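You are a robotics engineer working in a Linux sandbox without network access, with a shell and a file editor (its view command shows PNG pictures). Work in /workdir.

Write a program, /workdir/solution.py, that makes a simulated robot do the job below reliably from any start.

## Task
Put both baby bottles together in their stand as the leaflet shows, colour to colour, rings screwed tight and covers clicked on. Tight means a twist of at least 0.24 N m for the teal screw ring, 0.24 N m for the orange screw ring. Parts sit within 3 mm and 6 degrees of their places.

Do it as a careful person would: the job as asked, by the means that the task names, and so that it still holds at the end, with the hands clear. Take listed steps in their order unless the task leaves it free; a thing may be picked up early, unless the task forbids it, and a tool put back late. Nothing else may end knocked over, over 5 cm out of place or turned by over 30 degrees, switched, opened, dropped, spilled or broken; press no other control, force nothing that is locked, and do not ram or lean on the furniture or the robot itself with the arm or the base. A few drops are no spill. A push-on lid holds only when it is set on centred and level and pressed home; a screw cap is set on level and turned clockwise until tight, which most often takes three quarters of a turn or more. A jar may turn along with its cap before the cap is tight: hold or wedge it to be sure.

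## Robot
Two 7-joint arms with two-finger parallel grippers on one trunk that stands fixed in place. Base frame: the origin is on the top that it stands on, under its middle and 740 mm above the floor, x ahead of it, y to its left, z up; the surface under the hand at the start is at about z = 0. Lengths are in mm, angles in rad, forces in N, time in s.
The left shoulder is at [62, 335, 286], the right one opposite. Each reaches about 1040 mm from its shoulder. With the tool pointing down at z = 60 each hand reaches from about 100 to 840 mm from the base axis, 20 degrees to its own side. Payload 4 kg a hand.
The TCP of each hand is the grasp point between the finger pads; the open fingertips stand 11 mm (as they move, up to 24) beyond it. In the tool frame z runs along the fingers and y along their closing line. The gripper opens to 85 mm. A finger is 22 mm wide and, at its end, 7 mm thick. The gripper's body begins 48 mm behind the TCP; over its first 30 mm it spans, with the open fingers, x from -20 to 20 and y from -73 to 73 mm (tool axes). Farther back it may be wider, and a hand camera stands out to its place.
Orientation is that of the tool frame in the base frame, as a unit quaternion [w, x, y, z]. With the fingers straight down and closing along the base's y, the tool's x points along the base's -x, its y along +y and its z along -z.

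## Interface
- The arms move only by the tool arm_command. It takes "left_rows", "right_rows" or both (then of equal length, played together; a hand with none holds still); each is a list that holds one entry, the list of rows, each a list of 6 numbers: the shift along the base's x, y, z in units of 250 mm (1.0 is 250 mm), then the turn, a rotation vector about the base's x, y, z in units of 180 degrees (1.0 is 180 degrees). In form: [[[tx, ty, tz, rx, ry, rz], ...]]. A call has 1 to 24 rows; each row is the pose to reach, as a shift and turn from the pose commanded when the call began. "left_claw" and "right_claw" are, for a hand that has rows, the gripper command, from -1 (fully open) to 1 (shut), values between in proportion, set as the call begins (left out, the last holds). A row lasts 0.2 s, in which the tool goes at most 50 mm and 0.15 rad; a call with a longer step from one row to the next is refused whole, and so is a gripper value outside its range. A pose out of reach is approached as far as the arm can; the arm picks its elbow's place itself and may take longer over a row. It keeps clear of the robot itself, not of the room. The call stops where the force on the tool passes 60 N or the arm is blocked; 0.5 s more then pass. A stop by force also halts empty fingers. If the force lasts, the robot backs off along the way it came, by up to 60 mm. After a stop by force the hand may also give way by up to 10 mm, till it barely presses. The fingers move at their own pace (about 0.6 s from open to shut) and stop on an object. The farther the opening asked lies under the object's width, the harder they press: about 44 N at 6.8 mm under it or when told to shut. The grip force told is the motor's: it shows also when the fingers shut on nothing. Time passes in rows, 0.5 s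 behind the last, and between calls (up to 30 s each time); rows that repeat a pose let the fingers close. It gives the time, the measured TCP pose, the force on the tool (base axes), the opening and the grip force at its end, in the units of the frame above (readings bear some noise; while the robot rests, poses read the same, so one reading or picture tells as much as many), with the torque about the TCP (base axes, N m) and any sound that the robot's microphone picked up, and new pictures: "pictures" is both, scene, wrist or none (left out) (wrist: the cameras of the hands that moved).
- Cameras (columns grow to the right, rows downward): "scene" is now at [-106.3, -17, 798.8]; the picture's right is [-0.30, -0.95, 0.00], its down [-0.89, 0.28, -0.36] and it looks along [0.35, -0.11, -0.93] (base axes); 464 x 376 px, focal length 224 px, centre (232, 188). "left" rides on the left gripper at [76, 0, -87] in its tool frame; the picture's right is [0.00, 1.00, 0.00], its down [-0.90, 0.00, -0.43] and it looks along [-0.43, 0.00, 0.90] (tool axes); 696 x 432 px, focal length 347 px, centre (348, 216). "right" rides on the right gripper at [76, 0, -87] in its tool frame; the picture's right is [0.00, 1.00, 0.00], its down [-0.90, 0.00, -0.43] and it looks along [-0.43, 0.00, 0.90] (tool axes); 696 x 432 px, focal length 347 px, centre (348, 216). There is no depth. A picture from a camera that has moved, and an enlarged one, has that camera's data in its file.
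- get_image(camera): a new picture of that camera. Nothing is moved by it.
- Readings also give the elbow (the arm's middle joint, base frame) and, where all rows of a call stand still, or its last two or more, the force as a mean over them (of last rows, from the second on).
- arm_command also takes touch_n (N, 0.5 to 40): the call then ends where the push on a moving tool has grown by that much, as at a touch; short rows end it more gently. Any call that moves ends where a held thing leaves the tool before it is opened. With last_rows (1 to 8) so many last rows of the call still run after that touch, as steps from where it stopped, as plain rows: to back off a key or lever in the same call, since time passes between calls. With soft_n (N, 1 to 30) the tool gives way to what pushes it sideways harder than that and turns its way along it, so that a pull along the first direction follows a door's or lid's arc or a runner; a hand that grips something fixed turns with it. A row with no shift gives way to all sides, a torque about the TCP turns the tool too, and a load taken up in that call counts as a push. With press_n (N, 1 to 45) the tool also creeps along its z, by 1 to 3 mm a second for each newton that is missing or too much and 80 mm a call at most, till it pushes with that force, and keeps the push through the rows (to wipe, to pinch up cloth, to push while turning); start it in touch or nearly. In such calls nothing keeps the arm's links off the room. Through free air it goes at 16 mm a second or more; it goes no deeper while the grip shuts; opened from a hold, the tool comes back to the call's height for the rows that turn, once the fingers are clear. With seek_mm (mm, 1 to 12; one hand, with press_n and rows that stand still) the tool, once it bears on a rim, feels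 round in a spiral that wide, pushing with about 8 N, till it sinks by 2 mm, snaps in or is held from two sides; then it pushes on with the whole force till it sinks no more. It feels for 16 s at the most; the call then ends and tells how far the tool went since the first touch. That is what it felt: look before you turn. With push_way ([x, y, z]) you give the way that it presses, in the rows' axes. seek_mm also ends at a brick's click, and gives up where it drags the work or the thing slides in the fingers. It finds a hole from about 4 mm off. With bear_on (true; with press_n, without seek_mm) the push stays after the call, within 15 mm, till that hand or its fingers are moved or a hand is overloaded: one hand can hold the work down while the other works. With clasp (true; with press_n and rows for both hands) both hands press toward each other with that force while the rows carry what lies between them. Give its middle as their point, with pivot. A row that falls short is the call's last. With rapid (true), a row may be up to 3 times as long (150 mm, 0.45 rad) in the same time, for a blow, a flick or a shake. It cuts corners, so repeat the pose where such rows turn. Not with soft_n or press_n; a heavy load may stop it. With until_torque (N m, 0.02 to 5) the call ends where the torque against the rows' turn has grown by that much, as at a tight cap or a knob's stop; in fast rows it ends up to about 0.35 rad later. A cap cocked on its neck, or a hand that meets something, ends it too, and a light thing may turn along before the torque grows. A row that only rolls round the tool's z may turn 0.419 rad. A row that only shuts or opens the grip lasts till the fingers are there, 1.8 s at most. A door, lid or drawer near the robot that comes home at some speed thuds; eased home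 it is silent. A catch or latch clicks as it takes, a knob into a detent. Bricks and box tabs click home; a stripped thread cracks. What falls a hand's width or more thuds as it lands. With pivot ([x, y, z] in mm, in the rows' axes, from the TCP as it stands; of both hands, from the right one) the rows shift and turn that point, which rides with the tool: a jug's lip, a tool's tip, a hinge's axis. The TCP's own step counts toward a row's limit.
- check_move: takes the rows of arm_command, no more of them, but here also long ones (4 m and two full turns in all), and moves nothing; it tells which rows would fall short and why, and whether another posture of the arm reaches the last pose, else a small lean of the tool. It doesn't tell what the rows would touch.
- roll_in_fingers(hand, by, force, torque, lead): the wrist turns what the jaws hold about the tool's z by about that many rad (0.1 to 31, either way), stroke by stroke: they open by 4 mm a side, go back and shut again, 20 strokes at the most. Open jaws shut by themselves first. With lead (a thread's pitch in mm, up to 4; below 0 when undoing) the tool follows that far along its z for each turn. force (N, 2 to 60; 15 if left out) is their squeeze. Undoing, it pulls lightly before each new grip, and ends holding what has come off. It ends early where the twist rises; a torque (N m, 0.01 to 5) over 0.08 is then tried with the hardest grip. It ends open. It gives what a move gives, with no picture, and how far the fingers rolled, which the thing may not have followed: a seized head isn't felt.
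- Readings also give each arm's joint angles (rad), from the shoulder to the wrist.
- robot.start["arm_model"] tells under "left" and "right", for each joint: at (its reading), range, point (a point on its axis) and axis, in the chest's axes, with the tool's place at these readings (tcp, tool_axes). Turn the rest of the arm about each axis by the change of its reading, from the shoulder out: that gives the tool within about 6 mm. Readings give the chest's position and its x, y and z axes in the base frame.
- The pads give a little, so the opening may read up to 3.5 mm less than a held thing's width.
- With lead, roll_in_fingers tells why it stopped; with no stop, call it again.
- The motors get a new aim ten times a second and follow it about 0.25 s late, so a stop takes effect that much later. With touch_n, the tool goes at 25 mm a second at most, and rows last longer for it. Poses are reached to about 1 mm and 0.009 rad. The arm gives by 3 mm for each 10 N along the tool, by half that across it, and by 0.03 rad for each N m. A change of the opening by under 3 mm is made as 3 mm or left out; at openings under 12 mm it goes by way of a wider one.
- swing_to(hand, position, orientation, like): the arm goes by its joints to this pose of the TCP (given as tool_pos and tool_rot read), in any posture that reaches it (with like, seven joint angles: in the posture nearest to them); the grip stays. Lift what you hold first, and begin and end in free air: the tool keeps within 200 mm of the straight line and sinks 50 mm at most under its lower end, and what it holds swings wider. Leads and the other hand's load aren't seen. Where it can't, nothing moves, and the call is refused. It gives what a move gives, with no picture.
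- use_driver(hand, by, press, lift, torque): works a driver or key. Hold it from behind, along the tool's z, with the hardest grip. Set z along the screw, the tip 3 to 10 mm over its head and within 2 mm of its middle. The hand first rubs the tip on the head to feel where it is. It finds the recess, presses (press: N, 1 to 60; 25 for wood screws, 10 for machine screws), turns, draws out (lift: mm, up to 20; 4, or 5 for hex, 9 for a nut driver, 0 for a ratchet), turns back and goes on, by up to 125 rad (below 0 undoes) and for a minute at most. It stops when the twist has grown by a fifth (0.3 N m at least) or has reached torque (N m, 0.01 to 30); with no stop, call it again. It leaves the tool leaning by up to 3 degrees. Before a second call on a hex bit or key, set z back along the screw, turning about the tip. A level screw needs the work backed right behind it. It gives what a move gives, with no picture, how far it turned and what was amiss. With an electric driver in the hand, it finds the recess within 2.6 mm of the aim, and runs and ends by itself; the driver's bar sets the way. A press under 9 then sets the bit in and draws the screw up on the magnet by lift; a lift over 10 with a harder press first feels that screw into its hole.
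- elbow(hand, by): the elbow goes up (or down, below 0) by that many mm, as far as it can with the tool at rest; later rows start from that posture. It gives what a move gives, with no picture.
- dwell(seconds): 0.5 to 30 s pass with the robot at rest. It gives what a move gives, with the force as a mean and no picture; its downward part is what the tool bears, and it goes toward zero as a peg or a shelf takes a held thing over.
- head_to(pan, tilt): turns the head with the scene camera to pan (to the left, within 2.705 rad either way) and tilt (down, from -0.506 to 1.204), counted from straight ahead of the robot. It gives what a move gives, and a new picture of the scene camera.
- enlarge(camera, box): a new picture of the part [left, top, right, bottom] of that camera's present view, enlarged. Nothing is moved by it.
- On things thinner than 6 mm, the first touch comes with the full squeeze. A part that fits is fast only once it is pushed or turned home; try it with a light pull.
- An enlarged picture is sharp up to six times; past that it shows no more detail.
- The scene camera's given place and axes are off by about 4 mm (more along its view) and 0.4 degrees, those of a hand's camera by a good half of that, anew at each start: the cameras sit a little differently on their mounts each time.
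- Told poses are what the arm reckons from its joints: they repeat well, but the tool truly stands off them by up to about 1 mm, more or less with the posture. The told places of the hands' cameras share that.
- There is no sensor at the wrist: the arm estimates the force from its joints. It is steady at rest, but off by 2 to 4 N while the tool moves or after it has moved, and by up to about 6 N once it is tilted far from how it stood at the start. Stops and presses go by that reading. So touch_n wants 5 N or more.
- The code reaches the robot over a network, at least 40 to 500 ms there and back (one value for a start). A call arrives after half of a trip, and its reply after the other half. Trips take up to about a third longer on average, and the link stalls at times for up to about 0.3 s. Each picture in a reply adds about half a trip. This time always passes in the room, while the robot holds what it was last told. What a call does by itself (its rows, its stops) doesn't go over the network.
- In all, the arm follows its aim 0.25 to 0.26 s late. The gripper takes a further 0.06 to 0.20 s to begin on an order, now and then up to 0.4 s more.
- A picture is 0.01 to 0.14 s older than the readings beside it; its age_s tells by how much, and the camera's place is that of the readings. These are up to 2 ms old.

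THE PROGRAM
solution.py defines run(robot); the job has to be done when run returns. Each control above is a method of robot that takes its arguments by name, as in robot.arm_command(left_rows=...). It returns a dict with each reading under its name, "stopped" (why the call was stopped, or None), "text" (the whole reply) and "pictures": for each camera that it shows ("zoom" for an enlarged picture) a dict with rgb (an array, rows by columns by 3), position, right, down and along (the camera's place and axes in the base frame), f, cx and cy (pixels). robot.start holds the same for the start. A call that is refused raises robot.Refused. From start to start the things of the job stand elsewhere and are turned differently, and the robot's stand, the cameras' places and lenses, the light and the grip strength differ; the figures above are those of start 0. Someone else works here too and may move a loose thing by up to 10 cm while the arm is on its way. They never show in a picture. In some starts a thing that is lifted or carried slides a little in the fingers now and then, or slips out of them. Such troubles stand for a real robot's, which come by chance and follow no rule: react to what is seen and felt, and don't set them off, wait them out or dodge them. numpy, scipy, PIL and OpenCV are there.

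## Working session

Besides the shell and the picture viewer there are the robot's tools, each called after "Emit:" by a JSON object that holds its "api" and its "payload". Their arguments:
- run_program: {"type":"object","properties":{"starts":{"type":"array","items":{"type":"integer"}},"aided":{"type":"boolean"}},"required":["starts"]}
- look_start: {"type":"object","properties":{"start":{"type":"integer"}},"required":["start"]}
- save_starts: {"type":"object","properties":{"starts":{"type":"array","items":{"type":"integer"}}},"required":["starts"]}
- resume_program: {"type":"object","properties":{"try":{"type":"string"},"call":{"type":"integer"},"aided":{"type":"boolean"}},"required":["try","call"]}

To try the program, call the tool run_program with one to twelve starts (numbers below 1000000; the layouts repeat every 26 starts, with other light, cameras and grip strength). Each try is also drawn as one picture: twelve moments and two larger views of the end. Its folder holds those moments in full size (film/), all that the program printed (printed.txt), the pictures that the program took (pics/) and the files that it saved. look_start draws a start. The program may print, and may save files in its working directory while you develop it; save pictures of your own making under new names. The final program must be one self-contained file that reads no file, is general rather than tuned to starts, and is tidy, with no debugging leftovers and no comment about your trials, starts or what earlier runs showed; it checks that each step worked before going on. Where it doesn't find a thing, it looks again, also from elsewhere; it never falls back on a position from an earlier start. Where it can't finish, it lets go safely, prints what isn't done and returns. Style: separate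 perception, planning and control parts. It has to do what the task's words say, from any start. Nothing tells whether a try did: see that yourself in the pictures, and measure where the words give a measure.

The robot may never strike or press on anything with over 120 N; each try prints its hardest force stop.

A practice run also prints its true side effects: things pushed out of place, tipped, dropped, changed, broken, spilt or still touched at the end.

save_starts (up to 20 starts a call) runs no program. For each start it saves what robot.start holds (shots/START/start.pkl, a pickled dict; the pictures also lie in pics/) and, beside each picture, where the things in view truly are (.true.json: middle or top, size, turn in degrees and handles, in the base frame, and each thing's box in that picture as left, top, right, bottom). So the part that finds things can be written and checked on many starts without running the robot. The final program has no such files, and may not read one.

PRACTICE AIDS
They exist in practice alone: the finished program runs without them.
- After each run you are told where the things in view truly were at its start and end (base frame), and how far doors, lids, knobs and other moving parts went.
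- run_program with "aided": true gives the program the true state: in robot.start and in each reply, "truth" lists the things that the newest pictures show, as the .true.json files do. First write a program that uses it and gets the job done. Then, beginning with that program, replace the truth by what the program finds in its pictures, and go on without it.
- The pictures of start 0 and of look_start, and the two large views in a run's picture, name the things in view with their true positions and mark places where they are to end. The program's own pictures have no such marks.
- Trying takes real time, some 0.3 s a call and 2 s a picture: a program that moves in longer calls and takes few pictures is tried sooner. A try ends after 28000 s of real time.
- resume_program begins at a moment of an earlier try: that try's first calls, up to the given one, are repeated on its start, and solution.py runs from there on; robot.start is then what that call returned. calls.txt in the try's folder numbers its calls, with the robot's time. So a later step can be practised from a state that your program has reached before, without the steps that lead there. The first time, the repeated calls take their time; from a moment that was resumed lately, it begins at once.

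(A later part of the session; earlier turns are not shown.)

```bash
cd /workdir; cat src/d_planning.py | head -330
```

```text
# ======================================================================================================================
# Planning: arm model, clearance, paths and grasps
# ======================================================================================================================

DOWN = frame(ORIGIN, np.diag([-1.0, 1, -1]))  # the fingers straight down
SPINS = np.linspace(0, 2 * np.pi, 24, endpoint=False)
HOVER = 70  # how far the hand stands back to look at what it is about to reach for
SWEEP = 0.24  # how far a ring is turned in one stroke while the other hand holds the bottle


class ArmModel:
    """Kinematics of one arm, for many postures at once."""

    def __init__(self, model, chest):
        rot, shift, points, axes = np.eye(3), np.array(chest, float), [], []
        for at, point, axis in zip(model["at"], np.array(model["point"]), unit(model["axis"])):
            points.append(rot @ point + shift)
            axes.append(rot @ axis)
            back = rot_about(axis, -at)
            shift = shift + rot @ (point - back @ point)
            rot = rot @ back
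        self.points, self.axes = np.array(points), np.array(axes)
        self.tcp = rot @ model["tcp"] + shift
        self.tool = Rotation.from_matrix(rot @ np.array(model["tool_axes"]).T).as_matrix()
        self.low, self.high = np.array(model["range"]).T
        self.signs = np.sign(self.axes.sum(axis=1))
        self.shoulder = np.r_[self.points[0, :2], self.points[1, 2]]
        self.upper, self.fore, self.hand = np.diff(np.r_[self.points[[1, 3, 5], 2], self.tcp[2]])

    def forward(self, q):
        """The tool poses, and a point on each joint's axis with that axis."""
        q = np.atleast_2d(q)
        rot, shift = np.tile(np.eye(3), (len(q), 1, 1)), np.zeros((len(q), 3))
        points, axes = np.empty((len(q), 7, 3)), np.empty((len(q), 7, 3))
        for j in range(7):
            points[:, j] = rot @ self.points[j] + shift
            axes[:, j] = rot @ self.axes[j]
            rot = rot @ rot_about(self.axes[j], q[:, j])
            shift = points[:, j] - rot @ self.points[j]
        return frame(rot @ self.tcp + shift, rot @ self.tool), points, axes

    def follow(self, q, goal, rounds=4):
        """The postures next to q that reach the goals, and by how much they miss them."""
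        q = np.array(np.atleast_2d(q))
        for left in range(rounds, -1, -1):
            tool, points, axes = self.forward(q)
            twist = np.cross(tool[:, :3, :3], goal[..., :3, :3], axis=-2).sum(axis=-1) / 2
            miss = np.c_[goal[..., :3, 3] - tool[:, :3, 3], 300 * twist]
            if left:
                jac = np.concatenate([np.cross(axes, tool[:, None, :3, 3] - points), 300 * axes], axis=2)
                gram = jac.transpose(0, 2, 1) @ jac + 60 * np.eye(6)
                q += np.clip((jac @ np.linalg.solve(gram, miss[..., None]))[..., 0], -0.3, 0.3)
        return q, np.linalg.norm(miss, axis=1)

    def postures(self, goals, swivels=(0, -0.45, 0.45, -0.9, 0.9)):
        """Postures that reach the goals with the elbow swivelled out of its highest place; with each its goal's index."""
        line = goals[:, :3, 3] - self.hand * goals[:, :3, 2] - self.shoulder
        far = np.linalg.norm(line, axis=1)
        bend = np.arccos(np.clip((far**2 - self.upper**2 - self.fore**2) / (2 * self.upper * self.fore), -1, 1))
        near = np.flatnonzero((bend > 0.2) & (bend < self.high[3]))
        index, swivel, back, flip = (g.ravel() for g in np.meshgrid(near, swivels, (1, -1), (1, -1), indexing="ij"))
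        line, far, bend = line[index], far[index], bend[index]
        out = unit(line)
        up = unit(Z - out[:, 2:] * out)
        lift = np.arcsin(self.fore * np.sin(bend) / far)[:, None]
        side = np.cos(swivel)[:, None] * up + np.sin(swivel)[:, None] * np.cross(out, up)
        upper = np.cos(lift) * out + np.sin(lift) * side
        q1, q2 = np.arctan2(back * upper[:, 1], back * upper[:, 0]), back * np.arccos(np.clip(upper[:, 2], -1, 1))
        rot = rot_about(Z, q1) @ rot_about(Y, q2)
        fore = np.einsum("nji,nj->ni", rot, line - self.upper * upper)
        q3 = np.arctan2(fore[:, 1], fore[:, 0])
        m = (rot @ rot_about(Z, q3) @ rot_about(Y, bend)).transpose(0, 2, 1) @ goals[index, :3, :3] @ self.tool.T
        q5, q6 = np.arctan2(flip * m[:, 1, 2], flip * m[:, 0, 2]), flip * np.arccos(np.clip(m[:, 2, 2], -1, 1))
        q7 = np.arctan2(flip * m[:, 2, 1], -flip * m[:, 2, 0])
        q = np.c_[q1, q2, q3, bend, q5, q6, q7] * self.signs
        keep = (self.room(q) > 0.03) & (np.abs(q1) < 2.4) & (np.abs(q3) < 2.2)
        index = index[keep]
        q, miss = self.follow(q[keep], goals[index])
        return index[miss < 1], q[miss < 1]

    def room(self, q):
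        """The least angle that any joint has left to its end."""
        return np.minimum(q - self.low, self.high - q).min(axis=-1)

    def awkwardness(self, q):
        """Grows near the joints' ends and near postures in which a straight move needs fast joints."""
        def under(limit, value):
            return np.maximum(0, 1 - value / limit)
        return 3 * under(0.45, self.room(q)) + 2 * under(0.7, q[:, 3]) + 2 * under(0.45, np.abs(q[:, 5]))

    def balls(self, q, hand):
        """Centres and radii of balls that cover the upper arm (4), the forearm (5) and the given hand."""
        tool, points, _ = self.forward(q)
        shoulder, elbow, wrist = (points[:, j, None] for j in (1, 3, 5))
        upper = shoulder + np.array([0.3, 0.53, 0.77, 1])[:, None] * (elbow - shoulder)
        fore = elbow + np.linspace(0.2, 1, 5)[:, None] * (wrist - elbow)
        centres = np.concatenate([upper, fore, apply(tool, hand[:, :3])], axis=1)
        return centres, np.r_[56, 56, 56, 63, 54, 52, 50, 50, 55, hand[:, 3]]

    def pieces(self, q):
        """Convex pieces that cover the arm, from its column to the fingertips."""
        centres, radii = self.balls(q, np.array([(0, 0, -250, 48), (0, 0, -140, 60), (0, 0, -80, 80), (0, 0, 0, 55.0)]))
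        return sleeve(np.r_[[self.shoulder * (1, 1, 0), self.shoulder], centres[0]], np.r_[55, 55, radii])


class Solid:
    """A convex obstacle, with the gap that close work needs from it and the gap that a path should keep."""

    def __init__(self, points, radius=0.0, rot=np.eye(3), need=3.0, wish=35.0):
        self.normals = DIRECTIONS @ rot.T
        self.offsets = (points @ self.normals.T).max(axis=0) + radius
        self.centre = (points.min(axis=0) + points.max(axis=0)) / 2
        self.size = np.linalg.norm(points - self.centre, axis=1).max() + radius
        self.need, self.wish = need, wish

    @classmethod
    def rod(cls, start, end, radius, need):
        return cls(np.array([start, end], float), radius, along(start, np.subtract(end, start))[:3, :3], need, need + 20)

    def gaps(self, centres, radii):
        offset = centres - self.centre
        gaps = np.sqrt(np.einsum("nsi,nsi->ns", offset, offset)) - self.size - radii
        rows, columns = np.nonzero(gaps < self.wish + 10)
        gaps[rows, columns] = (centres[rows, columns] @ self.normals.T - self.offsets).max(axis=1) - radii[columns]
        return gaps.min(axis=1)


@dataclass
class Wall:
    """All that lies beyond a plane."""
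    normal: np.ndarray
    offset: float
    need: float
    wish: float

    def gaps(self, centres, radii):
        return (self.offset - centres @ self.normal - radii).min(axis=1)


MAST = [Solid(lathe((52, 0), (52, 35)), need=10, wish=30), Solid(box((-130, 72), (-30, 30), (35, 115)), need=12),
        Solid.rod((0, 0, 100), (-150, 0, 700), 28, 25), Solid.rod((-150, 0, 800), (-150, 0, 830), 110, 25)]


def hand_balls(width, load=None):
    """Balls that cover the hand, and points of the load, which is a thing whose pose is in the tool frame."""
    balls = gripper_pieces(width)
    if load:
        points = np.concatenate(load.pieces())[::8]
        balls.append(np.c_[points, np.zeros(len(points))])
    return np.concatenate(balls)


class Space:
    """The free space of one arm."""

    def __init__(self, arm, world, other, other_q, close=(), absent=()):
        """The hand may brush the things in close; those in absent are left out."""
        self.arm = arm
        self.solids = [Wall(-Z, 0, 0.3, 40)] + MAST
        self.solids += [Wall(normal, offset, 5, 25) for normal, offset, walled in world.edges if walled]
        for thing in world.things:
            if thing not in absent:
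                need = -2.5 if thing in close else 12 if thing.kind == "leaflet" else 3
                self.solids += [Solid(piece, rot=thing.pose[:3, :3], need=need) for piece in thing.pieces()]
        self.column = Solid.rod(arm.shoulder * (1, 1, 0), arm.shoulder, 55, 12)
        self.solids.append(Solid.rod(other.shoulder * (1, 1, 0), other.shoulder, 60, 15))
        tool, points, _ = (value[0] for value in other.forward(other_q))
        joints = [other.shoulder, points[3], points[5], backed(tool, 195)[:3, 3]]
        self.solids += [Solid.rod(a, b, radius, 15) for a, b, radius in zip(joints, joints[1:], (62, 56, 50))]
        *fingers, body = gripper_pieces(66)
        self.solids += [Solid(apply(tool, group[:, :3]), group[:, 3].max(), tool[:3, :3], 6, 20)
                        for group in fingers + list(body[:, None])]
        self.need = np.array([solid.need for solid in self.solids] + [self.column.need, 12])
        self.wish = np.array([solid.wish for solid in self.solids] + [self.column.wish, 30])

    def gaps(self, q, hand):
        """For each posture, the gaps to all obstacles and to the arm itself."""
        centres, radii = self.arm.balls(q, hand)
        own = np.linalg.norm(centres[:, :3, None] - centres[:, None, 9:], axis=3) - radii[:3, None] - radii[9:]
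        gaps = [solid.gaps(centres, radii) for solid in self.solids]
        return np.stack(gaps + [self.column.gaps(centres[:, 5:], radii[5:]), own.min(axis=(1, 2))], axis=1)

    def spare(self, q, hand):
        """The least gap beyond what is needed, the table aside, or below 0 where the arm meets something."""
        spare = self.gaps(q, hand) - self.need
        return np.where(spare[:, 0] < 0, spare[:, 0], spare[:, 1:].min(axis=1))

    def hand_fits(self, tools, hand):
        centres = apply(tools, hand[:, :3])
        return np.all([solid.gaps(centres, hand[:, 3]) > solid.need for solid in self.solids], axis=0)

    def track(self, q, starts, goals, hand):
        """Follows straight moves of the tool. Gives the last postures and a cost, which is infinite where it fails."""
        q, cost = q.copy(), np.zeros(len(q))
        shift = goals[:, :3, 3] - starts[:, :3, 3]
        steps = int(np.linalg.norm(shift, axis=1).max(initial=0) // 36) + 1
        for step in range(1, steps + 1):
            live = np.flatnonzero(np.isfinite(cost))
            after, miss = self.arm.follow(q[live], moved(goals[live], shift[live] * (step / steps - 1)), 3)
            smooth = (miss < 1.5) & (np.abs(after - q[live]).max(axis=1, initial=0) < 0.45)
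            cost[live] = np.maximum(cost[live], np.where(smooth, self.cost(after, hand), np.inf))
            q[live] = after
        return q, cost

    def cost(self, q, hand):
        spare = self.spare(q, hand)
        cost = self.arm.awkwardness(q) + 2 * np.maximum(0, 1 - spare / 15)
        return np.where((spare > 0) & (self.arm.room(q) > 0.07), cost, np.inf)

    def options(self, tools, hand, ways):
        """Postures at the tool poses from which each way, a list of (poses, hand), can be followed.

        Gives the index of the pose, the cost, and the postures at the end of each way."""
        fits = np.flatnonzero(self.hand_fits(tools, hand))
        index, q = self.arm.postures(tools[fits])
        index, ends = fits[index], []
        cost = self.cost(q, hand)
        for way in ways:
            starts, end = tools, q
            for goals, way_hand in way:
                keep = np.isfinite(cost)
                index, cost, q, end, ends = index[keep], cost[keep], q[keep], end[keep], [e[keep] for e in ends]
                end, way_cost = self.track(end, starts[index], goals[index], way_hand)
                cost, starts = np.maximum(cost, way_cost), goals
            ends.append(end)
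        keep = np.isfinite(cost)
        cost = cost + 0.3 * np.abs(q[:, 2])
        return index[keep], cost[keep], [end[keep] for end in ends]

    def path(self, start, goal, hand, rng):
        """Postures between which the joints can move in straight lines from start to goal, or None."""
        at_ends = self.gaps(np.array([start, goal]), hand).min(axis=0)
        for wish in (self.wish, (self.wish + self.need) / 2):
            limit = np.minimum(wish, at_ends - np.clip(0.25 * (at_ends - self.need), 1.5, None))

            def advance(a, b):
                """The farthest free posture on the line from a to b."""
                steps = np.linspace(a, b, int(np.abs(b - a) @ (40, 40, 30, 30, 18, 18, 6) / 1.5) + 2)
                blocked = np.flatnonzero((self.gaps(steps[1:], hand) < limit).any(axis=1))
                return steps[blocked[0]] if len(blocked) else b

            way = self.connect(start, goal, advance, rng)
            if way:
                return self.shorten(way, advance, rng)
        return None

    def connect(self, start, goal, advance, rng):
        """Grows a tree of postures from each end until the two meet."""
        if advance(start, goal) is goal:
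            return [start, goal]
        trees = [[start]], [[goal]]
        for attempt in range(250):
            own, other = trees[attempt % 2], trees[1 - attempt % 2]
            aim = start + rng.random() * (goal - start) + rng.normal(0, 0.3 + attempt / 200, 7)
            aim[1] *= rng.random()
            aim = np.clip(aim, self.arm.low + 0.15, self.arm.high - 0.15)
            branch = min(own, key=lambda b: np.abs(b[-1] - aim).sum())
            new = branch[-1] + 0.85 * (advance(branch[-1], aim) - branch[-1])
            if np.abs(new - branch[-1]).max() > 0.05:
                own.append(branch + [new])
                meet = min(other, key=lambda b: np.abs(b[-1] - new).sum())
                if advance(meet[-1], new) is new:
                    way = own[-1] + meet[::-1]
                    return way if own is trees[0] else way[::-1]
        return None

    def shorten(self, way, advance, rng):
        def free(a, b):
            return advance(a, b) is b
        for _ in range(12):
            for i in range(len(way) - 2, 0, -1):
                before, after = way[i - 1], way[i + 1]
                nearer = way[i] + (before + rng.random() * (after - before) - way[i]) * rng.uniform(0.2, 0.6, 7)
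                if free(before, after):
                    del way[i]
                elif free(before, nearer) and free(nearer, after):
                    way[i] = nearer
        return [q for a, b in zip(way, way[1:]) for q in self.split(a, b)]

    def split(self, a, b):
        """Cuts a joint move into swings in which the tool keeps near a straight line."""
        places = self.arm.forward(np.linspace(a, b, 13))[0][:, :3, 3]
        stray = np.linalg.norm(places - np.linspace(places[0], places[-1], 13), axis=1).max()
        if stray < 130 and places[:, 2].min() > places[[0, -1], 2].min() - 25:
            return [b]
        return self.split(a, (a + b) / 2) + self.split((a + b) / 2, b)


@dataclass
class Grasp:
    side: str
    tool: np.ndarray  # the tool's pose in the part's frame, as the part lies
    hold: np.ndarray  # the part's pose in the tool frame, once it is held
    opening: float
    squeeze: float
    posture: np.ndarray = None  # at the hover pose
    lifted: np.ndarray = None  # the posture after the lift
    lift: float = 0.0
    cost: float = 0.0
    key: tuple = ()
    shove: np.ndarray = None  # a shift over the table that takes the place of the lift


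@dataclass
class Reach:
    side: str
    poses: list  # of the tool, from outside to the grasp
    outside: np.ndarray  # the posture at the first pose
    there: np.ndarray  # and at the last
    cost: float


def pinch(height, width, lean, spin=0.0, depth=5):
    """The tool's pose in a part's frame, with the lowest point of the pads at the given height."""
    corner = (11 - depth) * np.clip(-lean / 0.45, -1, 1)
    drop = depth * np.cos(lean) + (11 - abs(corner)) * abs(np.sin(lean))
    return frame((height + drop) * Z) @ turn(Z, spin) @ turn(Y, lean) @ DOWN @ frame([-corner, 0, depth - finger_tip(width)])


def release_pose(seat, kind, hold):
    """Where a held part is let go: on its seat, but for a vent as far above it as keeps the fingers off the rim."""
    tips = apply(seat @ np.linalg.inv(hold), box((-11, 11), (0,), (finger_tip(FITTINGS[kind].width),)))
    return moved(seat, max(0, RIM + 1.5 - tips[:, 2].min()) * Z) if kind == "vent" else seat


class Planner:
    """Chooses hands, grasps and postures. It moves nothing."""

    def __init__(self, arms, world, postures):
        self.arms, self.world, self.postures = arms, world, postures
```

```bash
cd /workdir; cat src/d_planning.py | tail -n +331; cat src/e_control.py
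```

```text
        self.rng = np.random.default_rng(1)
        self.failed = set()  # keys of grasps that the robot could not carry out

    def other(self, side):
        return next(name for name in self.arms if name != side)

    def space(self, side, other_q=None, **kinds):
        other = self.other(side)
        other_q = self.postures(other) if other_q is None else other_q
        return Space(self.arms[side], self.world, self.arms[other], other_q, **kinds)

    def free_space(self, side, **kinds):
        """The space of an arm while the other one rests."""
        return self.space(side, self.rest(self.other(side)), **kinds)

    def rest(self, side):
        """A raised posture that is out of the other arm's way and out of the head camera's view."""
        arm = self.arms[side]
        q = np.array([[swing, 0.05, 0, 0.9, 0, 0.5, 0] for swing in (0, 0.3, -0.3, 0.6, -0.6)]) * arm.signs
        centres, radii = arm.balls(q, hand_balls(85))
        gaps = [Wall(normal, offset, 0, 0).gaps(centres[:, 4:], radii[4:]) for normal, offset, walled in self.world.edges if walled]
        q = q[np.argmax(np.min(gaps + [np.full(len(q), 30)], axis=0))]
        q[6] = self.postures(side)[6]
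        return q

    def effort(self, side, q):
        return 0.35 * np.abs(q - self.postures(side)).max(axis=-1)

    def lookout(self, point):
        """An arm and a posture in which its camera has a point on the table well in view, or None."""
        for lean in (-0.2, 0.4, 0.9):
            tools, found = frame(point) @ turn(Z, SPINS) @ turn(Y, lean) @ DOWN @ frame(-250 * Z), []
            for side in self.arms:
                _, cost, (q,) = self.free_space(side).options(tools, hand_balls(85), [[]])
                found += zip(cost + self.effort(side, q), [side] * len(q), q)
            if found:
                return min(found, key=lambda option: option[0])[1:]
        return None

    def ways_to_grip(self, part):
        """Groups of grasps from which the part can be mounted; within a group they differ by a spin about its axis."""
        fit = FITTINGS[part.kind]
        for rank, lean in enumerate(fit.leans):
            tools = np.array([pinch(fit.grip_at, fit.width, lean, spin, fit.depth) for spin in SPINS])
            level = np.abs((part.pose @ tools)[:, 2, 1])
            yield lean, tools, np.linalg.inv(tools[0]), 0.45 * rank + 6 * level, fit.width + 20, fit.squeeze

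    def ways_to_fetch(self, part):
        """Grasps of a lying vent by its tube, which the closing fingers swing into line. They are only good for moving
        it over the table."""
        if part.kind == "vent" and tilt_of(part.pose) > 1:
            skews = np.linspace(-1, 1, 15)
            for lean, spin in [(0, 0), (0.5, 0)] + [(lean, np.pi) for lean in (0, 0.5, 0.8, 1.0, 1.12)]:
                tools = self.astride(part, 40, 2, 7, lean, spin + skews)
                hold = np.linalg.inv(part.pose @ tools[len(skews) // 2]) @ part.pose
                yield (lean, spin), tools, hold, 1 + lean + 4 * np.abs(skews), 48, 2

    def astride(self, part, out, height, width, lean, skews):
        """Tool poses in a lying vent's frame, at a distance out from its tip and skewed to it about the vertical."""
        heading = np.arctan2(part.pose[1, 2], part.pose[0, 2])
        place = apply(part.pose, out * Z[None])[0] * (1, 1, 0)
        return np.linalg.inv(part.pose) @ frame(place) @ [pinch(height, width, lean, heading + skew) for skew in skews]

    def shove(self, part):
        """For a lying vent that no grasp reaches: a move of the open hand that rolls its head round its tip, or None."""
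        skews = np.array([-0.8, -0.6, -0.4, 0.4, 0.6, 0.8])
        ways = [(("shove", lean), self.astride(part, 92, 10, 38, lean, skews), None, lean + np.abs(skews), 58, 58)
                for lean in (0.8, 1.0, 1.12) if part.kind == "vent" and tilt_of(part.pose) > 1]
        grasps = [grasp for side in self.arms for group in self.picks(side, part, ways) for grasp in group]
        for grasp in sorted(grasps, key=lambda grasp: grasp.cost):
            tool, head = part.pose @ grasp.tool, 92 * part.pose[:3, 2] * (1, 1, 0)
            shift = rot_about(Z, 0.8 * skews[grasp.key[3]]) @ head - head
            grasp.shove = shift + 9 * np.sign(shift @ tool[:3, 1]) * tool[:3, 1]
            if self.free_space(grasp.side, absent=[part]).hand_fits(moved(tool, grasp.shove)[None], hand_balls(58))[0]:
                return grasp
        return None

    def picks(self, side, part, ways, count=40):
        """For each group of grasps, those that the arm can reach and lift from, the best first."""
        space = self.free_space(side, close=[part] + self.world.mounted(part.well or ""))
        for name, tools, hold, costs, opening, squeeze in ways:
            world_tools, hand = part.pose @ tools, hand_balls(opening)
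            for lift in (max(110, 50 + FITTINGS[part.kind].entry), 60)[:1 if part.well else 2]:
                index, cost, (hover, lifted) = space.options(
                    world_tools, hand, [[(backed(world_tools, HOVER), hand)], [(moved(world_tools, lift * Z), hand)]])
                if len(index):
                    break
            cost = cost + costs[index] + self.effort(side, hover)
            grasps = [Grasp(side, tools[index[i]], hold, opening, squeeze, hover[i], lifted[i], lift, cost[i],
                            (part, side, name, index[i])) for i in np.argsort(cost)]
            grasps = [grasp for grasp in grasps if grasp.key not in self.failed][:count]
            if grasps:
                yield grasps

    def places(self, side, part, hold, goal, entry, well=None):
        """Ways to set a held part down at the goal, turned at will about the vertical.

        Gives the tool poses, their costs and the postures from which the hand looks before it goes down."""
        space = self.free_space(side, close=self.world.mounted(well or ""), absent=[part])
        width = FITTINGS[part.kind].width
        hand, loaded = hand_balls(width + 14), hand_balls(width, Thing(part.kind, hold))
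        tools = frame(goal[:3, 3]) @ turn(Z, SPINS) @ frame(ORIGIN, goal[:3, :3]) @ np.linalg.inv(hold)
        above = moved(tools, (entry + 12) * Z)
        index, cost, (look,) = space.options(tools, hand, [[(above, hand), (backed(above, HOVER), loaded)]])
        return tools[index], cost, look

    def mountings(self, side, part, hold, well):
        seat = self.world.seat(part.kind, well)
        goal = release_pose(seat, part.kind, hold)
        return self.places(side, part, hold, goal, FITTINGS[part.kind].entry - distance(goal, seat), well)

    def direct(self, part, well):
        """The best grasp with which one arm can both take the part and mount it, or None."""
        best = None
        for side in self.arms:
            idle = 0.8 * (np.abs(self.postures(side) - self.rest(side)).max() < 0.2)
            ways = (way for way in self.ways_to_grip(part) if not best or way[3].min() + idle < best.cost - 1)
            for grasps in self.picks(side, part, ways):
                _, costs, looks = self.mountings(side, part, grasps[0].hold, well)
                for grasp in grasps if len(costs) else ():
                    grasp.cost += idle + (costs + 0.35 * np.abs(looks - grasp.lifted).max(axis=1)).min()
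                    best = grasp if not best or grasp.cost < best.cost else best
        return best

    def free_spots(self, part, side):
        """Clear places on the table for the part, the handiest first."""
        spots = np.array([(x, y, 0.0) for x in range(120, 800, 30) for y in range(-600, 601, 30)])
        solids = self.free_space(side, absent=[part]).solids[1:]
        clear = np.min([solid.gaps(spots[:, None] + 20 * Z, np.zeros(1)) for solid in solids]
                       + [offset - spots @ normal - 40 for normal, offset, _ in self.world.edges], axis=0)
        reach = np.array([np.linalg.norm((spots - arm.shoulder)[:, :2], axis=1) for arm in self.arms.values()])
        cost = np.abs(reach - 430).max(axis=0) / 100 + np.maximum(0, 110 - clear) / 15 + self.rng.random(len(spots))
        return spots[clear > 60][np.argsort(cost[clear > 60])]

    def set_down(self, side, part, hold, lying, well=None):
        """A place on the table for a held part, tilted like the pose lying; with a well, one from which it can be
        mounted there. Gives the tool pose and the posture above it, or None."""
        middle = replace(part, pose=lying).middle() * (1, 1, 0)
        for spot in self.free_spots(part, side)[:8]:
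            goal = moved(lying, spot - middle)
            pivot = frame(np.linalg.inv(goal)[:3] @ np.r_[spot, 1])
            tools, costs, looks = self.places(side, part, hold @ pivot, goal @ pivot, 30)
            for i in np.argsort(costs + self.effort(side, looks))[:12:4]:
                before, part.pose = part.pose, tools[i] @ hold
                good = not well or self.direct(part, well)
                part.pose = before
                if good:
                    return tools[i], looks[i]
        return None

    def relay(self, part, well):
        """A grasp with which the part can be moved to a handier place, or None."""
        ways = list(self.ways_to_grip(part)) + list(self.ways_to_fetch(part))
        grasps = [group[0] for side in self.arms for group in self.picks(side, part, ways)]
        for grasp in sorted(grasps, key=lambda g: g.cost)[:4]:
            if self.set_down(grasp.side, part, grasp.hold, part.pose, well):
                return grasp
        return self.shove(part)

    def slide(self, thing, shift):
        """A grasp with which an upright thing is slid over the table by the shift, or None."""
        ways = list(self.ways_to_grip(thing))
        for grasp in sorted((group[0] for side in self.arms for group in self.picks(side, thing, ways)), key=lambda g: g.cost):
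            space, tool = self.free_space(grasp.side, absent=[thing]), (thing.pose @ grasp.tool)[None]
            hand = hand_balls(grasp.opening, Thing(thing.kind, np.linalg.inv(moved(tool[0], -Z)) @ thing.pose))
            if len(space.options(tool, hand, [[(moved(tool, shift), hand), (backed(moved(tool, shift), HOVER), hand)]])[0]):
                return replace(grasp, shove=shift + 0.5 * Z)
        return None

    def make_room(self, part, well):
        """A neighbour that keeps the hands from a part, with a grasp that slides it aside a little; or None."""
        def takeable():
            return self.direct(part, well) or self.relay(part, well)

        others = [thing for thing in self.world.things if thing is not part and thing.kind in FITTINGS
                  and not thing.well and thing.home is None and tilt_of(thing.pose) < 0.1]
        for thing in sorted(others, key=lambda thing: distance(thing.pose, part.pose))[:3]:
            home, shifts = thing.pose, circle(40, 0, count=8)
            thing.pose = moved(home, 2000 * Z)
            grasp = takeable()
            if grasp:
                way = (part.pose @ grasp.tool)[:3, 2]
                off_line = np.abs(np.cross(home[:3, 3] + shifts - part.middle(), way)[:, 2])
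            for shift in shifts[np.argsort(-off_line)[:5]] if grasp else ():
                thing.pose = moved(home, shift)
                good, thing.pose = takeable(), home
                slide = good and self.slide(thing, shift)
                if slide:
                    return slide, thing
            thing.pose = home
        return None

    def from_above(self, thing, height, width, opening):
        """For each arm, the postures that bring the fingertips straight down to a height on a mounted thing.

        Gives the side, the tool pose and the posture above it, the best first."""
        tools = frame(thing.pose[:3, 3]) @ np.array([pinch(height, width, 0, spin) for spin in SPINS])
        hand, found = hand_balls(opening), []
        for side in self.arms:
            space = self.free_space(side, close=self.world.mounted(thing.well))
            index, cost, (above,) = space.options(tools, hand, [[(moved(tools, 50 * Z), hand)]])
            found += zip(cost + self.effort(side, above), [side] * len(index), tools[index], above)
        return [option[1:] for option in sorted(found, key=lambda option: option[0])]

    def free_roll(self, side, q, well):
        """How far the wrist can roll from q, against the clock and with it, as seen from above."""
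        arm, angles = self.arms[side], np.arange(0, 5.6, 0.1)
        space = self.free_space(side, close=self.world.mounted(well))
        clockwise = -np.sign(arm.forward(q)[2][0, 6, 2])
        free = []
        for way in (-clockwise, clockwise):
            rolled = q + np.outer(way * angles, np.eye(7)[6])
            good = (space.spare(rolled, hand_balls(64)) > 0) & (np.abs(rolled[:, 6]) < max(2.65, abs(q[6]) + 0.01))
            free.append(angles[max(0, np.argmin(np.r_[good, False]) - 1)])
        return free

    def reaches(self, side, space, thing, leans, tools, sweep):
        """Ways in to grasps of a mounted thing, from which the hand can also turn it clockwise by the sweep."""
        centre, hand = frame(thing.pose[:3, 3]), hand_balls(70)
        tools = centre @ (turn(Z, SPINS) @ tools[:, None]).reshape(-1, 4, 4)
        near = backed(tools, 62)
        far, swept = moved(near, 50 * Z), centre @ turn(Z, -sweep) @ np.linalg.inv(centre) @ tools
        index, cost, (there, _, outside) = space.options(tools, hand, [[], [(swept, hand)], [(near, hand), (far, hand)]])
        cost = cost + self.effort(side, outside) + 1.5 * np.abs(np.repeat(leans, len(SPINS)) - leans[0])[index]
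        return [Reach(side, [far[i], near[i], tools[i]], *rest) for i, *rest in zip(index, outside, there, cost)]

    def twisting(self, bottle, ring):
        """Ways for one hand to hold a mounted bottle from the side, and for the other to twist its ring; or None."""
        fit, stack = FITTINGS["ring"], self.world.mounted(ring.well)
        flat, steep = (1.5, 1.3, 1.1, 0.9, -1.1, -0.9), (0, 0.4, -0.4, 0.8, 1.2)
        on_bottle = frame(56 * Z) @ turn(Y, flat) @ DOWN @ frame(-6 * Z)
        on_ring = np.array([pinch(fit.grip_at, fit.width, lean) for lean in steep])
        holds = [hold for side in self.arms
                 for hold in self.reaches(side, self.free_space(side, close=[bottle]), bottle, flat, on_bottle, 0)]
        pairs, tried = [], []
        for hold in sorted(holds, key=lambda hold: hold.cost + self.rng.random()):
            if not any(hold.side == other.side and np.allclose(hold.poses[0], other.poses[0]) for other in tried):
                tried.append(hold)
                side = self.other(hold.side)
                twists = self.reaches(side, self.space(side, hold.there, close=stack), ring, steep, on_ring, SWEEP)
                pairs += [(hold, twist) for twist in twists]
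            if pairs and len(tried) >= 4:
                break
        return min(pairs, key=lambda pair: pair[0].cost + pair[1].cost, default=None)
# ======================================================================================================================
# Control
# ======================================================================================================================


class Trouble(Exception):
    """A step did not work out. The job looks again and goes on from what it sees."""


class Link:
    """The robot's controls, with its latest readings and what its microphone picked up."""

    def __init__(self, robot):
        self.robot, self.readings, self.heard = robot, dict(robot.start), []

    def call(self, control, **arguments):
        try:
            reply = getattr(self.robot, control)(**arguments)
        except self.robot.Refused as refusal:
            raise Trouble(f"{control} was refused: {refusal}") from refusal
        self.readings.update(reply)
        self.heard += [str(reply["heard"])] if reply.get("heard") else []
        return reply

    def picture(self, camera, window=None):
        if window is None:
            return self.call("get_image", camera=camera)["pictures"][camera]
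        return self.call("enlarge", camera=camera, box=[int(edge) for edge in window])["pictures"]["zoom"]


class Hand:
    """Moves one arm and its fingers."""

    def __init__(self, link, side, arm):
        self.link, self.side, self.arm = link, side, arm
        self.load = None  # the thing in the fingers
        self.hold = None  # its pose in the tool frame

    def reading(self, name):
        return np.array(self.link.readings[f"{self.side}_{name}"], float)

    @property
    def pose(self):
        return frame(self.reading("tool_pos"), Rotation.from_quat(np.roll(self.reading("tool_rot"), -1)).as_matrix())

    @property
    def joints(self):
        return self.reading("joint angles")

    @property
    def width(self):
        return float(self.reading("width"))

    @property
    def grips(self):
        return self.reading("grip_force") > 1.5 and self.width > 3

    def balls(self):
        return hand_balls(self.width, self.load and Thing(self.load.kind, self.hold))

    def command(self, shifts, turns, **options):
        """Plays rows of shifts and rotation vectors. Gives why they were stopped, or None."""
        rows = np.c_[np.asarray(shifts) / 250, np.asarray(turns) / np.pi].tolist()
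        return self.checked(self.link.call("arm_command", **{f"{self.side}_rows": [rows]}, **options))

    def checked(self, reply):
        stopped = reply["stopped"]
        if stopped and self.load and "left the tool" in stopped:
            raise Trouble(f"the {self.load} slipped out of the {self.side} hand")
        return stopped

    def glide(self, goal, step=30, touch=None):
        """Moves the tool in a straight line. With touch it ends early at that force, and says whether it did."""
        shift = goal[:3, 3] - self.pose[:3, 3]
        twist = Rotation.from_matrix(goal[:3, :3] @ self.pose[:3, :3].T).as_rotvec()
        count = int(max(np.linalg.norm(shift) / step, np.linalg.norm(twist) / 0.14)) + 1
        share = np.minimum(np.arange(1, min(count, 23) + 2) / count, 1)[:, None]
        stopped = self.command(share * shift, share * twist, **({"touch_n": touch} if touch else {}))
        if stopped and touch and "as much as was asked" in stopped:
            return True
        if stopped:
            raise Trouble(stopped)
        if count > 23:
            return self.glide(goal, step, touch)
        if distance(self.pose, goal) > 5:
            raise Trouble(f"the {self.side} hand fell short by {distance(self.pose, goal):.0f} mm")
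        return False

    def settle(self, goal):
        """Moves to a pose and takes out what is left of the error."""
        for _ in range(2):
            if distance(self.pose, goal) > 0.5 or np.abs(self.pose - goal)[:3, :3].max() > 0.01:
                self.glide(goal)

    def swing(self, q):
        goal = self.arm.forward(q)[0][0]
        orientation = np.roll(Rotation.from_matrix(goal[:3, :3]).as_quat(), 1)
        stopped = self.checked(self.link.call("swing_to", hand=self.side, position=goal[:3, 3].tolist(),
                                              orientation=orientation.tolist(), like=q.tolist()))
        if stopped or distance(self.pose, goal) > 15:
            raise Trouble(stopped or f"the {self.side} arm did not arrive")

    def grip(self, opening):
        """Drives the fingers to an opening, and waits until they stand."""
        for _ in range(3):
            before = self.width
            self.command(np.zeros((3, 3)), np.zeros((3, 3)), **{f"{self.side}_claw": float(1 - opening / 42.5)})
            if abs(self.width - opening) < 0.5 or abs(self.width - before) < 0.4:
                break

    def press(self, force, rows=5):
        return self.command(np.zeros((rows, 3)), np.zeros((rows, 3)), press_n=force)

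    def screw(self, angle, force, centre):
        """Turns the tool clockwise about the vertical through centre while it presses down."""
        count = int(angle / 0.14) + 1
        share = np.arange(1, count + 1)[:, None] / count
        drift = np.clip((centre - self.pose[:3, 3]) * (1, 1, 0), -2, 2)
        return self.command(np.minimum(3 * share, 1) * drift, -share * angle * Z, press_n=force)

    def twist(self, angle, centre):
        """Turns the tool clockwise by a small angle about the vertical through centre."""
        return self.command([ORIGIN], [-angle * Z], pivot=((centre - self.pose[:3, 3]) * (1, 1, 0)).tolist())

    def torque(self, count):
        """The mean of some readings at rest of the clockwise torque on the tool, as seen from above."""
        return -np.mean([self.link.call("dwell", seconds=0.5)[f"{self.side}_torque"][2] for _ in range(count)])

    def ease_off(self, force):
        """Rises after a press, which leaves the arm's aim below the tool."""
        self.command([(6 + 0.8 * force) * Z] * 2, np.zeros((2, 3)))
```

```bash
cd /workdir; cat src/f_job.py; cat dev/collect.py
```

```text
# ======================================================================================================================
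# The job
# ======================================================================================================================

TIGHT = 0.24  # N m
ATTEMPTS = 6


def aimed(tool, hold, goal):
    """The tool pose, turned as little as need be, that brings a held part's origin and axis to those of the goal."""
    axis = (tool @ hold)[:3, 2]
    cross = np.cross(axis, goal[:3, 2])
    rot = Rotation.from_rotvec(unit(cross) * np.arctan2(np.linalg.norm(cross), axis @ goal[:3, 2])).as_matrix() @ tool[:3, :3]
    return frame(goal[:3, 3] - rot @ hold[:3, 3], rot)


class Job:
    def __init__(self, robot):
        self.link, self.world = Link(robot), World()
        self.eyes = Eyes(self.world)
        arms = {side: ArmModel(model, robot.start["chest position"]) for side, model in robot.start["arm_model"].items()}
        self.hands = {side: Hand(self.link, side, arm) for side, arm in arms.items()}
        self.planner = Planner(arms, self.world, lambda side: self.hands[side].joints)
        self.steps = [(kind, well) for kind in ORDER for well in COLOURS]

    def run(self):
        try:
            self.survey()
            while self.steps:
                self.persist(*self.steps[0])
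                self.steps.pop(0)
            for holder in self.world.all("holder"):
                self.slide_home(holder)
        except Trouble as trouble:
            print(f"Giving up: {trouble}")
        for hand in self.hands.values():
            self.recover(hand)
            self.attempt(self.park, hand)
        print("Not done: " + ", ".join(f"{kind} of the {well} bottle" for kind, well in self.steps) if self.steps
              else "Both bottles are put together.")

    def attempt(self, action, *arguments):
        try:
            action(*arguments)
            return True
        except Trouble as trouble:
            print(f"{self.link.readings['clock']:.0f} s: {trouble}")
            return False

    def persist(self, kind, well):
        for _ in range(ATTEMPTS):
            if self.attempt(self.step, kind, well):
                print(f"{self.link.readings['clock']:.0f} s: the {kind} of the {well} bottle is in place")
                return
            for hand in self.hands.values():
                self.recover(hand)
        raise Trouble(f"the {kind} of the {well} bottle would not go in place")

    def step(self, kind, well):
        part = next((thing for thing in self.world.mounted(well) if thing.kind == kind), None)
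        if not part or not self.seated(part):
            part = self.bring(kind, well, part)
        if kind == "ring":
            if part.pose[2, 3] > RING_TIGHT + 2:
                self.screw(part)
            self.tighten(part)
        if kind == "cover":
            self.click(part)

    # ---- Looking

    def look(self, hand):
        """A view from a hand's camera, in which the hand's load is measured anew."""
        view = self.eyes.hand_view(self.link.picture(hand.side), hand.side, hand.pose, hand.width)
        if hand.load:
            hand.load.pose = hand.pose @ hand.hold
            if not self.eyes.in_hand(view, hand.load, hand.pose):
                raise Trouble(f"the {hand.load} is no longer in the {hand.side} hand")
            hand.hold = np.linalg.inv(hand.pose) @ hand.load.pose
        return view

    SURVEY

    # ---- Moving about

    def travel(self, hand, q):
        space = self.planner.space(hand.side, absent=[hand.load])
        way = space.path(hand.joints, q, hand.balls(), self.planner.rng)
        if not way:
            raise Trouble(f"no free path for the {hand.side} arm")
        for posture in way:
            try:
                hand.swing(posture)
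            except Trouble:
                g = space.gaps(np.linspace(hand.joints, posture, 9), hand.balls())
                DEBUG('SWING', hand.side, hand.joints.tolist(), posture.round(3).tolist(), self.hands[self.planner.other(hand.side)].joints.tolist(), g[:, -21:].min(axis=1).round(), g[:, 1:5].min(axis=1).round())
                raise

    def park(self, hand):
        rest = self.planner.rest(hand.side)
        if np.abs(hand.joints - rest).max() > 0.15:
            self.travel(hand, rest)

    def go(self, hand, q):
        """Travels to a posture once the other arm is out of the way."""
        self.park(self.hands[self.planner.other(hand.side)])
        self.travel(hand, q)

    def clear_way(self, hand, goal, close):
        """Whether the tool can go straight to the goal."""
        space = self.planner.space(hand.side, close=close, absent=[hand.load])
        return np.isfinite(space.track(hand.joints[None], hand.pose[None], goal[None], hand_balls(hand.width))[1][0])

    def withdraw(self, hand):
        """Takes a hand out from among the things, straight up or back along its fingers."""
        if hand.pose[2, 3] < 190:
            goals = [moved(hand.pose, 70 * Z), backed(hand.pose, 60), moved(hand.pose, 35 * Z)]
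            q, miss = hand.arm.follow(np.tile(hand.joints, (3, 1)), np.array(goals), 8)
            hand.glide(goals[np.argmax((miss < 2) & (hand.arm.room(q) > 0.03))], step=15)

    def recover(self, hand):
        """Frees a hand after trouble: what it still holds goes back on the table."""
        if hand.load:
            self.attempt(self.withdraw, hand)
            if self.attempt(self.look, hand):
                self.attempt(self.put_down, hand)
        if hand.load or hand.width < 60:
            if hand.load:
                self.world.things.remove(hand.load)
            hand.load = None
            self.attempt(hand.grip, min(85, hand.width + 16))
        self.attempt(self.withdraw, hand)

    # ---- Taking and setting down

    def bring(self, kind, well, part=None):
        """Mounts a part, by way of a handier place on the table if no one grasp will do."""
        for _ in range(6):
            candidates = [part] if part else self.find(kind, well)
            grasps = [(self.planner.direct(thing, well), thing) for thing in candidates]
            direct = sorted((pair for pair in grasps if pair[0]), key=lambda pair: pair[0].cost)
            grasp, thing = direct[0] if direct else (self.planner.relay(candidates[0], well), candidates[0])
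            if not grasp and not self.planner.failed:
                grasp, thing = self.planner.make_room(thing, well) or (None, thing)
            if not grasp:
                self.planner.failed.clear()
                raise Trouble(f"no way to take the {thing}")
            hand = self.hands[grasp.side]
            if self.take(hand, thing, grasp):
                if direct and self.mount(hand, well):
                    return thing
                self.put_down(hand, well)
            part = None
        raise Trouble(f"the {kind} has not reached its place yet")

    def take(self, hand, part, grasp):
        """Grips and lifts a part. Gives False, with nothing touched, if it is not as the grasp was planned for."""
        planned = part.pose @ grasp.tool
        self.planner.failed.add(grasp.key)
        hand.grip(grasp.opening)
        self.go(hand, grasp.posture)
        for stand_off in (HOVER / 2, 0):
            seen = part in self.eyes.review(self.look(hand))
            tool = part.pose @ grasp.tool
            if not seen or np.abs(tool - planned)[:3, :3].max() > 0.3 or distance(tool, planned) > (30 if stand_off else 8):
                self.planner.failed.discard(grasp.key)
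                if not seen and stand_off:
                    self.world.things.remove(part)
                hand.glide(backed(hand.pose, 0 if stand_off else HOVER / 2))
                return False
            if not self.clear_way(hand, tool, [part] + self.world.mounted(part.well or "")):
                raise Trouble(f"the way to the {part} is not clear")
            planned = tool
            if hand.glide(backed(tool, stand_off), step=20 if stand_off else 5, touch=None if stand_off else 9):
                raise Trouble(f"the hand met something on its way to the {part}")
        hand.settle(tool)
        if grasp.shove is not None:
            part.home = part.pose[:3, 3]
            hand.grip(grasp.squeeze)
            hand.glide(moved(tool, grasp.shove), step=4, touch=9)
            hand.grip(grasp.opening)
            part.pose = moved(part.pose, (hand.pose - tool)[:3, 3] * (1, 1, 0))
            hand.glide(backed(hand.pose, HOVER), step=15)
            self.eyes.review(self.look(hand))
            return False
        hand.grip(grasp.squeeze)
        if not hand.grips:
            raise Trouble(f"the fingers missed the {part}")
        hand.load, hand.hold, part.well = part, grasp.hold, None
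        self.planner.failed.discard(grasp.key)
        hand.glide(moved(hand.pose, grasp.lift * Z), step=15)
        self.look(hand)
        return True

    def mount(self, hand, well):
        """Sets the held part on its bottle. Gives False, still holding it, if it cannot be done with this hold."""
        part, entry = hand.load, FITTINGS[hand.load.kind].entry

        def aim(height):
            """The tool pose that holds the part so high over its seat, or no lower than where it is let go."""
            seat = self.world.seat(part.kind, well)
            lowest = distance(release_pose(seat, part.kind, hand.hold), seat)
            return aimed(hand.pose, hand.hold, moved(seat, max(height, lowest) * Z))

        for _ in range(3):
            tools, costs, looks = self.planner.mountings(hand.side, part, hand.hold, well)
            if not len(tools):
                return False
            best = np.argmin(costs + self.planner.effort(hand.side, looks))
            self.go(hand, looks[best])
            if not self.eyes.on_stand(self.look(hand), well):
                self.find_stand()
            elif distance(aim(0), tools[best]) < 25 and self.clear_way(hand, aim(entry + 12), self.world.mounted(well)):
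                break
        else:
            return False
        for height in (entry + 12, min(entry + 6, 24)):
            if hand.glide(aim(height), step=15, touch=9 if height < entry else None):
                raise Trouble(f"the {part} met something on its way in")
            self.eyes.on_stand(self.look(hand), well)
            hand.settle(aim(height))
        hand.glide(moved(aim(0), -0.7 * Z), step=3, touch=6)
        self.let_go(hand)
        part.pose, part.well = self.world.seat(part.kind, well), well
        hand.glide(moved(hand.pose, 35 * Z), step=15)
        self.eyes.mounted(self.look(hand), part)
        hand.glide(moved(hand.pose, 25 * Z), step=20)
        if not self.seated(part):
            raise Trouble(f"the {part} does not sit right")
        return True

    def put_down(self, hand, well=None):
        part = hand.load
        lying = resting(part.kind, hand.pose @ hand.hold)
        found = self.planner.set_down(hand.side, part, hand.hold, lying, well)
        found = found or self.planner.set_down(hand.side, part, hand.hold, lying)
        if not found:
            raise Trouble(f"no place to set the {part} down")
        tool, posture = found
        goal = tool @ hand.hold
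        self.go(hand, posture)
        self.eyes.review(self.look(hand))
        tool = aimed(hand.pose, hand.hold, goal)
        hand.glide(moved(tool, 42 * Z))
        if not self.clear_way(hand, moved(tool, 3 * Z), []):
            raise Trouble(f"the place for the {part} is not clear")
        hand.glide(tool, step=5, touch=6)
        self.let_go(hand)
        part.pose = resting(part.kind, part.pose)
        hand.glide(moved(hand.pose, 42 * Z), step=15)
        hand.glide(backed(hand.pose, HOVER))
        self.eyes.review(self.look(hand))

    def slide_home(self, thing):
        grasp = thing.home is not None and self.planner.slide(thing, thing.home - thing.pose[:3, 3])
        if grasp:
            self.take(self.hands[grasp.side], thing, grasp)

    def let_go(self, hand):
        hand.load.pose = hand.pose @ hand.hold
        hand.grip(max(hand.width, FITTINGS[hand.load.kind].width) + 14)
        hand.load = None

    def seated(self, part):
        """Whether a part, as last seen, sits on what lies under it."""
        under = [thing for thing in self.world.mounted(part.well) if ORDER.index(thing.kind) < ORDER.index(part.kind)]
        centre = under[-1].pose[:3, 3] if under else apply(self.world.all("stand")[0].pose, WELLS[part.well] * X[None])[0]
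        height = part.pose[2, 3] - FITTINGS[part.kind].seat
        return np.linalg.norm((part.middle() - centre)[:2]) < 4 and tilt_of(part.pose) < 0.12 and -8 < height < 4

    # ---- Screwing and clicking

    def come_over(self, part, height, width, opening):
        """Brings a hand straight above a mounted part. Gives the hand and its pose with the fingertips at the height."""
        for _ in range(3):
            options = self.planner.from_above(part, height, width, opening)[:30]
            if not options:
                break
            if part.kind == "ring":
                rolls = [sum(self.planner.free_roll(side, q, part.well)) for side, _, q in options]
                options = [option for option, roll in zip(options, rolls) if roll > 0.8 * max(rolls)]
            side, tool, q = options[0]
            hand = self.hands[side]
            hand.grip(max(opening, 64))
            self.go(hand, q)
            if not self.eyes.on_stand(self.look(hand), part.well):
                self.find_stand()
                continue
            goal = frame(part.pose[:3, 3]) @ pinch(height, width, 0)
            if distance(goal, tool) < 15:
                return hand, frame(goal[:3, 3], tool[:3, :3])
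        raise Trouble(f"no hand can come over the {part}")

    def roll(self, hand, angle, place):
        """Turns an open hand clockwise about the vertical, and brings it upright to the place."""
        heading = np.arctan2(-hand.pose[1, 0], -hand.pose[0, 0])
        for share in np.linspace(0, 1, int(abs(angle) / 2.8) + 2)[1:]:
            hand.glide(frame(place) @ turn(Z, heading - share * angle) @ DOWN)

    def screw(self, ring):
        """Runs a ring down its thread, stroke by stroke, with the fingertips pressing on its ledge."""
        hand, tool = self.come_over(ring, RING_LEDGE, 48.4, 64)
        if hand.glide(moved(tool, 4 * Z), step=5, touch=9):
            raise Trouble("the hand met something on its way to the ring")
        place, tight = tool[:3, 3], tool[2, 3] + RING_TIGHT - ring.pose[2, 3]
        record = [(0.0, place[2])]  # the angle turned and the tool's height

        def home():
            turned, height = record[-1]
            earlier = [before for angle, before in record[1:] if angle < turned - 1.6]
            return turned > 18 or (earlier and earlier[-1] - height < 0.5 and height < tight + 1.5)

        while not home():
            back, forth = self.planner.free_roll(hand.side, hand.joints, ring.well)
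            if back + forth < 0.5:
                raise Trouble("no room to turn the ring")
            self.roll(hand, -back, place + 4 * Z)
            self.roll(hand, 0, place + 1.5 * Z)
            hand.grip(0)
            if not 44 < hand.width < 56:
                raise Trouble("the fingers missed the ring")
            stopped, count = hand.press(10), int(back + forth) + 1
            for _ in range(count):
                if not stopped and not home():
                    stopped = hand.screw((back + forth) / count, 10 if record[-1][0] < 2.5 else 20, place)
                    record.append((record[-1][0] + (back + forth) / count, hand.pose[2, 3]))
            place = np.r_[place[:2], hand.pose[2, 3]]
            hand.grip(62)
            hand.ease_off(20)
            DEBUG('stroke', np.round(record, 1).tolist(), tight)
            if stopped:
                raise Trouble(stopped)
        self.roll(hand, 0, place + 50 * Z)
        ring.pose = moved(ring.pose, (place[2] - tool[2, 3]) * Z)
        self.eyes.mounted(self.look(hand), ring)
        if abs(ring.pose[2, 3] - RING_TIGHT) > 2.5 or tilt_of(ring.pose) > 0.1:
            raise Trouble(f"the {ring} has not run down its thread")

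    @contextmanager
    def around(self, reach, thing):
        """Has a hand stand open round a mounted thing, and takes it out again afterwards."""
        hand, before = self.hands[reach.side], thing.pose[:3, 3]
        hand.grip(70)
        self.travel(hand, reach.outside)
        if not self.eyes.on_stand(self.look(hand), thing.well) or np.linalg.norm(thing.pose[:3, 3] - before) > 10:
            raise Trouble("the stand has been moved")
        far, near, tool = moved(np.array(reach.poses), (thing.pose[:3, 3] - before) * (1, 1, 0))
        try:
            hand.glide(near, step=20)
            if hand.glide(tool, step=5, touch=9):
                raise Trouble(f"the hand met something on its way to the {thing}")
            hand.settle(tool)
            yield hand
        finally:
            hand.grip(70)
            hand.glide(near, step=15)
            hand.glide(far)
            self.park(hand)

    def tighten(self, ring):
        """Twists a ring while the other hand holds the bottle and measures the twist."""
        bottle = self.world.mounted(ring.well)[0]
        reaches = self.planner.twisting(bottle, ring)
        if not reaches:
            raise Trouble(f"no way to hold the {bottle} and twist its ring")
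        self.park(self.hands[reaches[1].side])
        with self.around(reaches[0], bottle) as holder:
            holder.grip(30)
            with self.around(reaches[1], ring) as turner:
                start, idle, most = turner.pose, holder.torque(5), 0
                for _ in range(12):
                    turner.grip(0)
                    if not (holder.grips and turner.grips):
                        raise Trouble(f"the hands missed the {bottle} or its ring")
                    for _ in range(4):
                        if most < 2 * TIGHT and not turner.twist(SWEEP / 4, ring.pose[:3, 3]):
                            most = max(most, holder.torque(3) - idle)
                            DEBUG('twist', round(most, 2), idle, holder.reading('torque'), turner.reading('torque'), holder.reading('ft_force'), holder.reading('grip_force'), turner.reading('grip_force'), holder.width, turner.width)
                    if most > 1.4 * TIGHT:
                        print(f"The {ring} took a twist of {most:.2f} N m.")
                        return
                    turner.grip(66)
                    turner.settle(start)
        raise Trouble(f"the {ring} took only {most:.2f} N m")

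    def click(self, cover):
        """Presses a cover home with the shut fingers."""
        hand, tool = self.come_over(cover, 47, 0, 0)
        hand.grip(0)
        hand.glide(moved(tool, 10 * Z), step=20)
        hand.glide(moved(tool, -5 * Z), step=3, touch=6)
        hand.press(25, rows=8)
        top = hand.pose[2, 3] - finger_tip(0)
        hand.ease_off(25)
        hand.glide(moved(tool, 50 * Z))
        DEBUG('click', top, self.link.heard)
        if top > FITTINGS["cover"].seat + 47 + 1.5:
            raise Trouble(f"the {cover} has not clicked home")


def run(robot):
    Job(robot).run()
import pickle
MAST_PIECES = sleeve([(0, 0, 0), (10, 0, 100), (-85, 0, 440.0)], [55, 60, 28])
def run(robot):
    link, world = Link(robot), World(); eyes=Eyes(world)
    arms = {side: ArmModel(model, robot.start["chest position"]) for side, model in robot.start["arm_model"].items()}
    hands = {side: Hand(link, side, arm) for side, arm in arms.items()}
    planner = Planner(arms, world, lambda side: hands[side].joints)
    N=[0]; TR=[]
    def save(pic,**k):
        d={a:b for a,b in pic.items() if a!='rgb'}; d['png']=cv2.imencode('.png',pic['rgb'])[1]; d.update(k); d['truth']=link.readings.get('truth')
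        d['clock']=link.readings['clock']; d['Q']={s:h.joints for s,h in hands.items()}
        pickle.dump(d,open('view%03d.pkl'%N[0],'wb')); N[0]+=1
    def scene(pic):
        v=View(pic); v.robot=MAST_PIECES+[p for h in hands.values() for p in h.arm.pieces(h.joints)]; return v
    def travel(hand,q):
        way=planner.space(hand.side).path(hand.joints,q,hand.balls(),planner.rng)
        if not way: raise Trouble('no path')
        for p in way: hand.swing(p)
    pickle.dump({k:v for k,v in robot.start.items() if k!='pictures'},open('start.pkl','wb'))
    eyes.room(scene(robot.start['pictures']['scene']))
    for h in hands.values():
        try: travel(h,planner.rest(h.side))
        except Trouble as t: print('PARK',h.side,t,h.joints,planner.rest(h.side))
    pic=link.picture('scene'); save(pic,where='scene'); v=scene(pic); eyes.room(v)
    W=windows(v,world.table); print(len(W),'tiles',world.table.pose[:2,3].round())
    tiles=[link.picture('scene',w) for w in W]
    save(mosaic(tiles),where='mosaic')
    rng=np.random.default_rng(int(abs(robot.start['left_tool_pos'][0]*10)))
    world.things+=[t for t in map(thing_of,robot.start['truth']) if t.kind!='leaflet']
    for i in rng.choice(len(world.things)-1,2,replace=False):
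        o=planner.lookout(world.things[i+1].middle()*(1,1,0)+np.r_[rng.normal(0,40,2),0])
        if not o: print('no lookout',world.things[i+1].middle()); continue
        h=hands[o[0]]; g=hands[planner.other(o[0])]
        try:
            if np.abs(g.joints-planner.rest(g.side)).max()>0.15: travel(g,planner.rest(g.side))
            h.grip(rng.uniform(45,85)); travel(h,o[1]); save(link.picture(h.side),where='lookout',side=h.side,tool=h.pose,width=h.width)
        except Trouble as t: print('LOOK',t)
```

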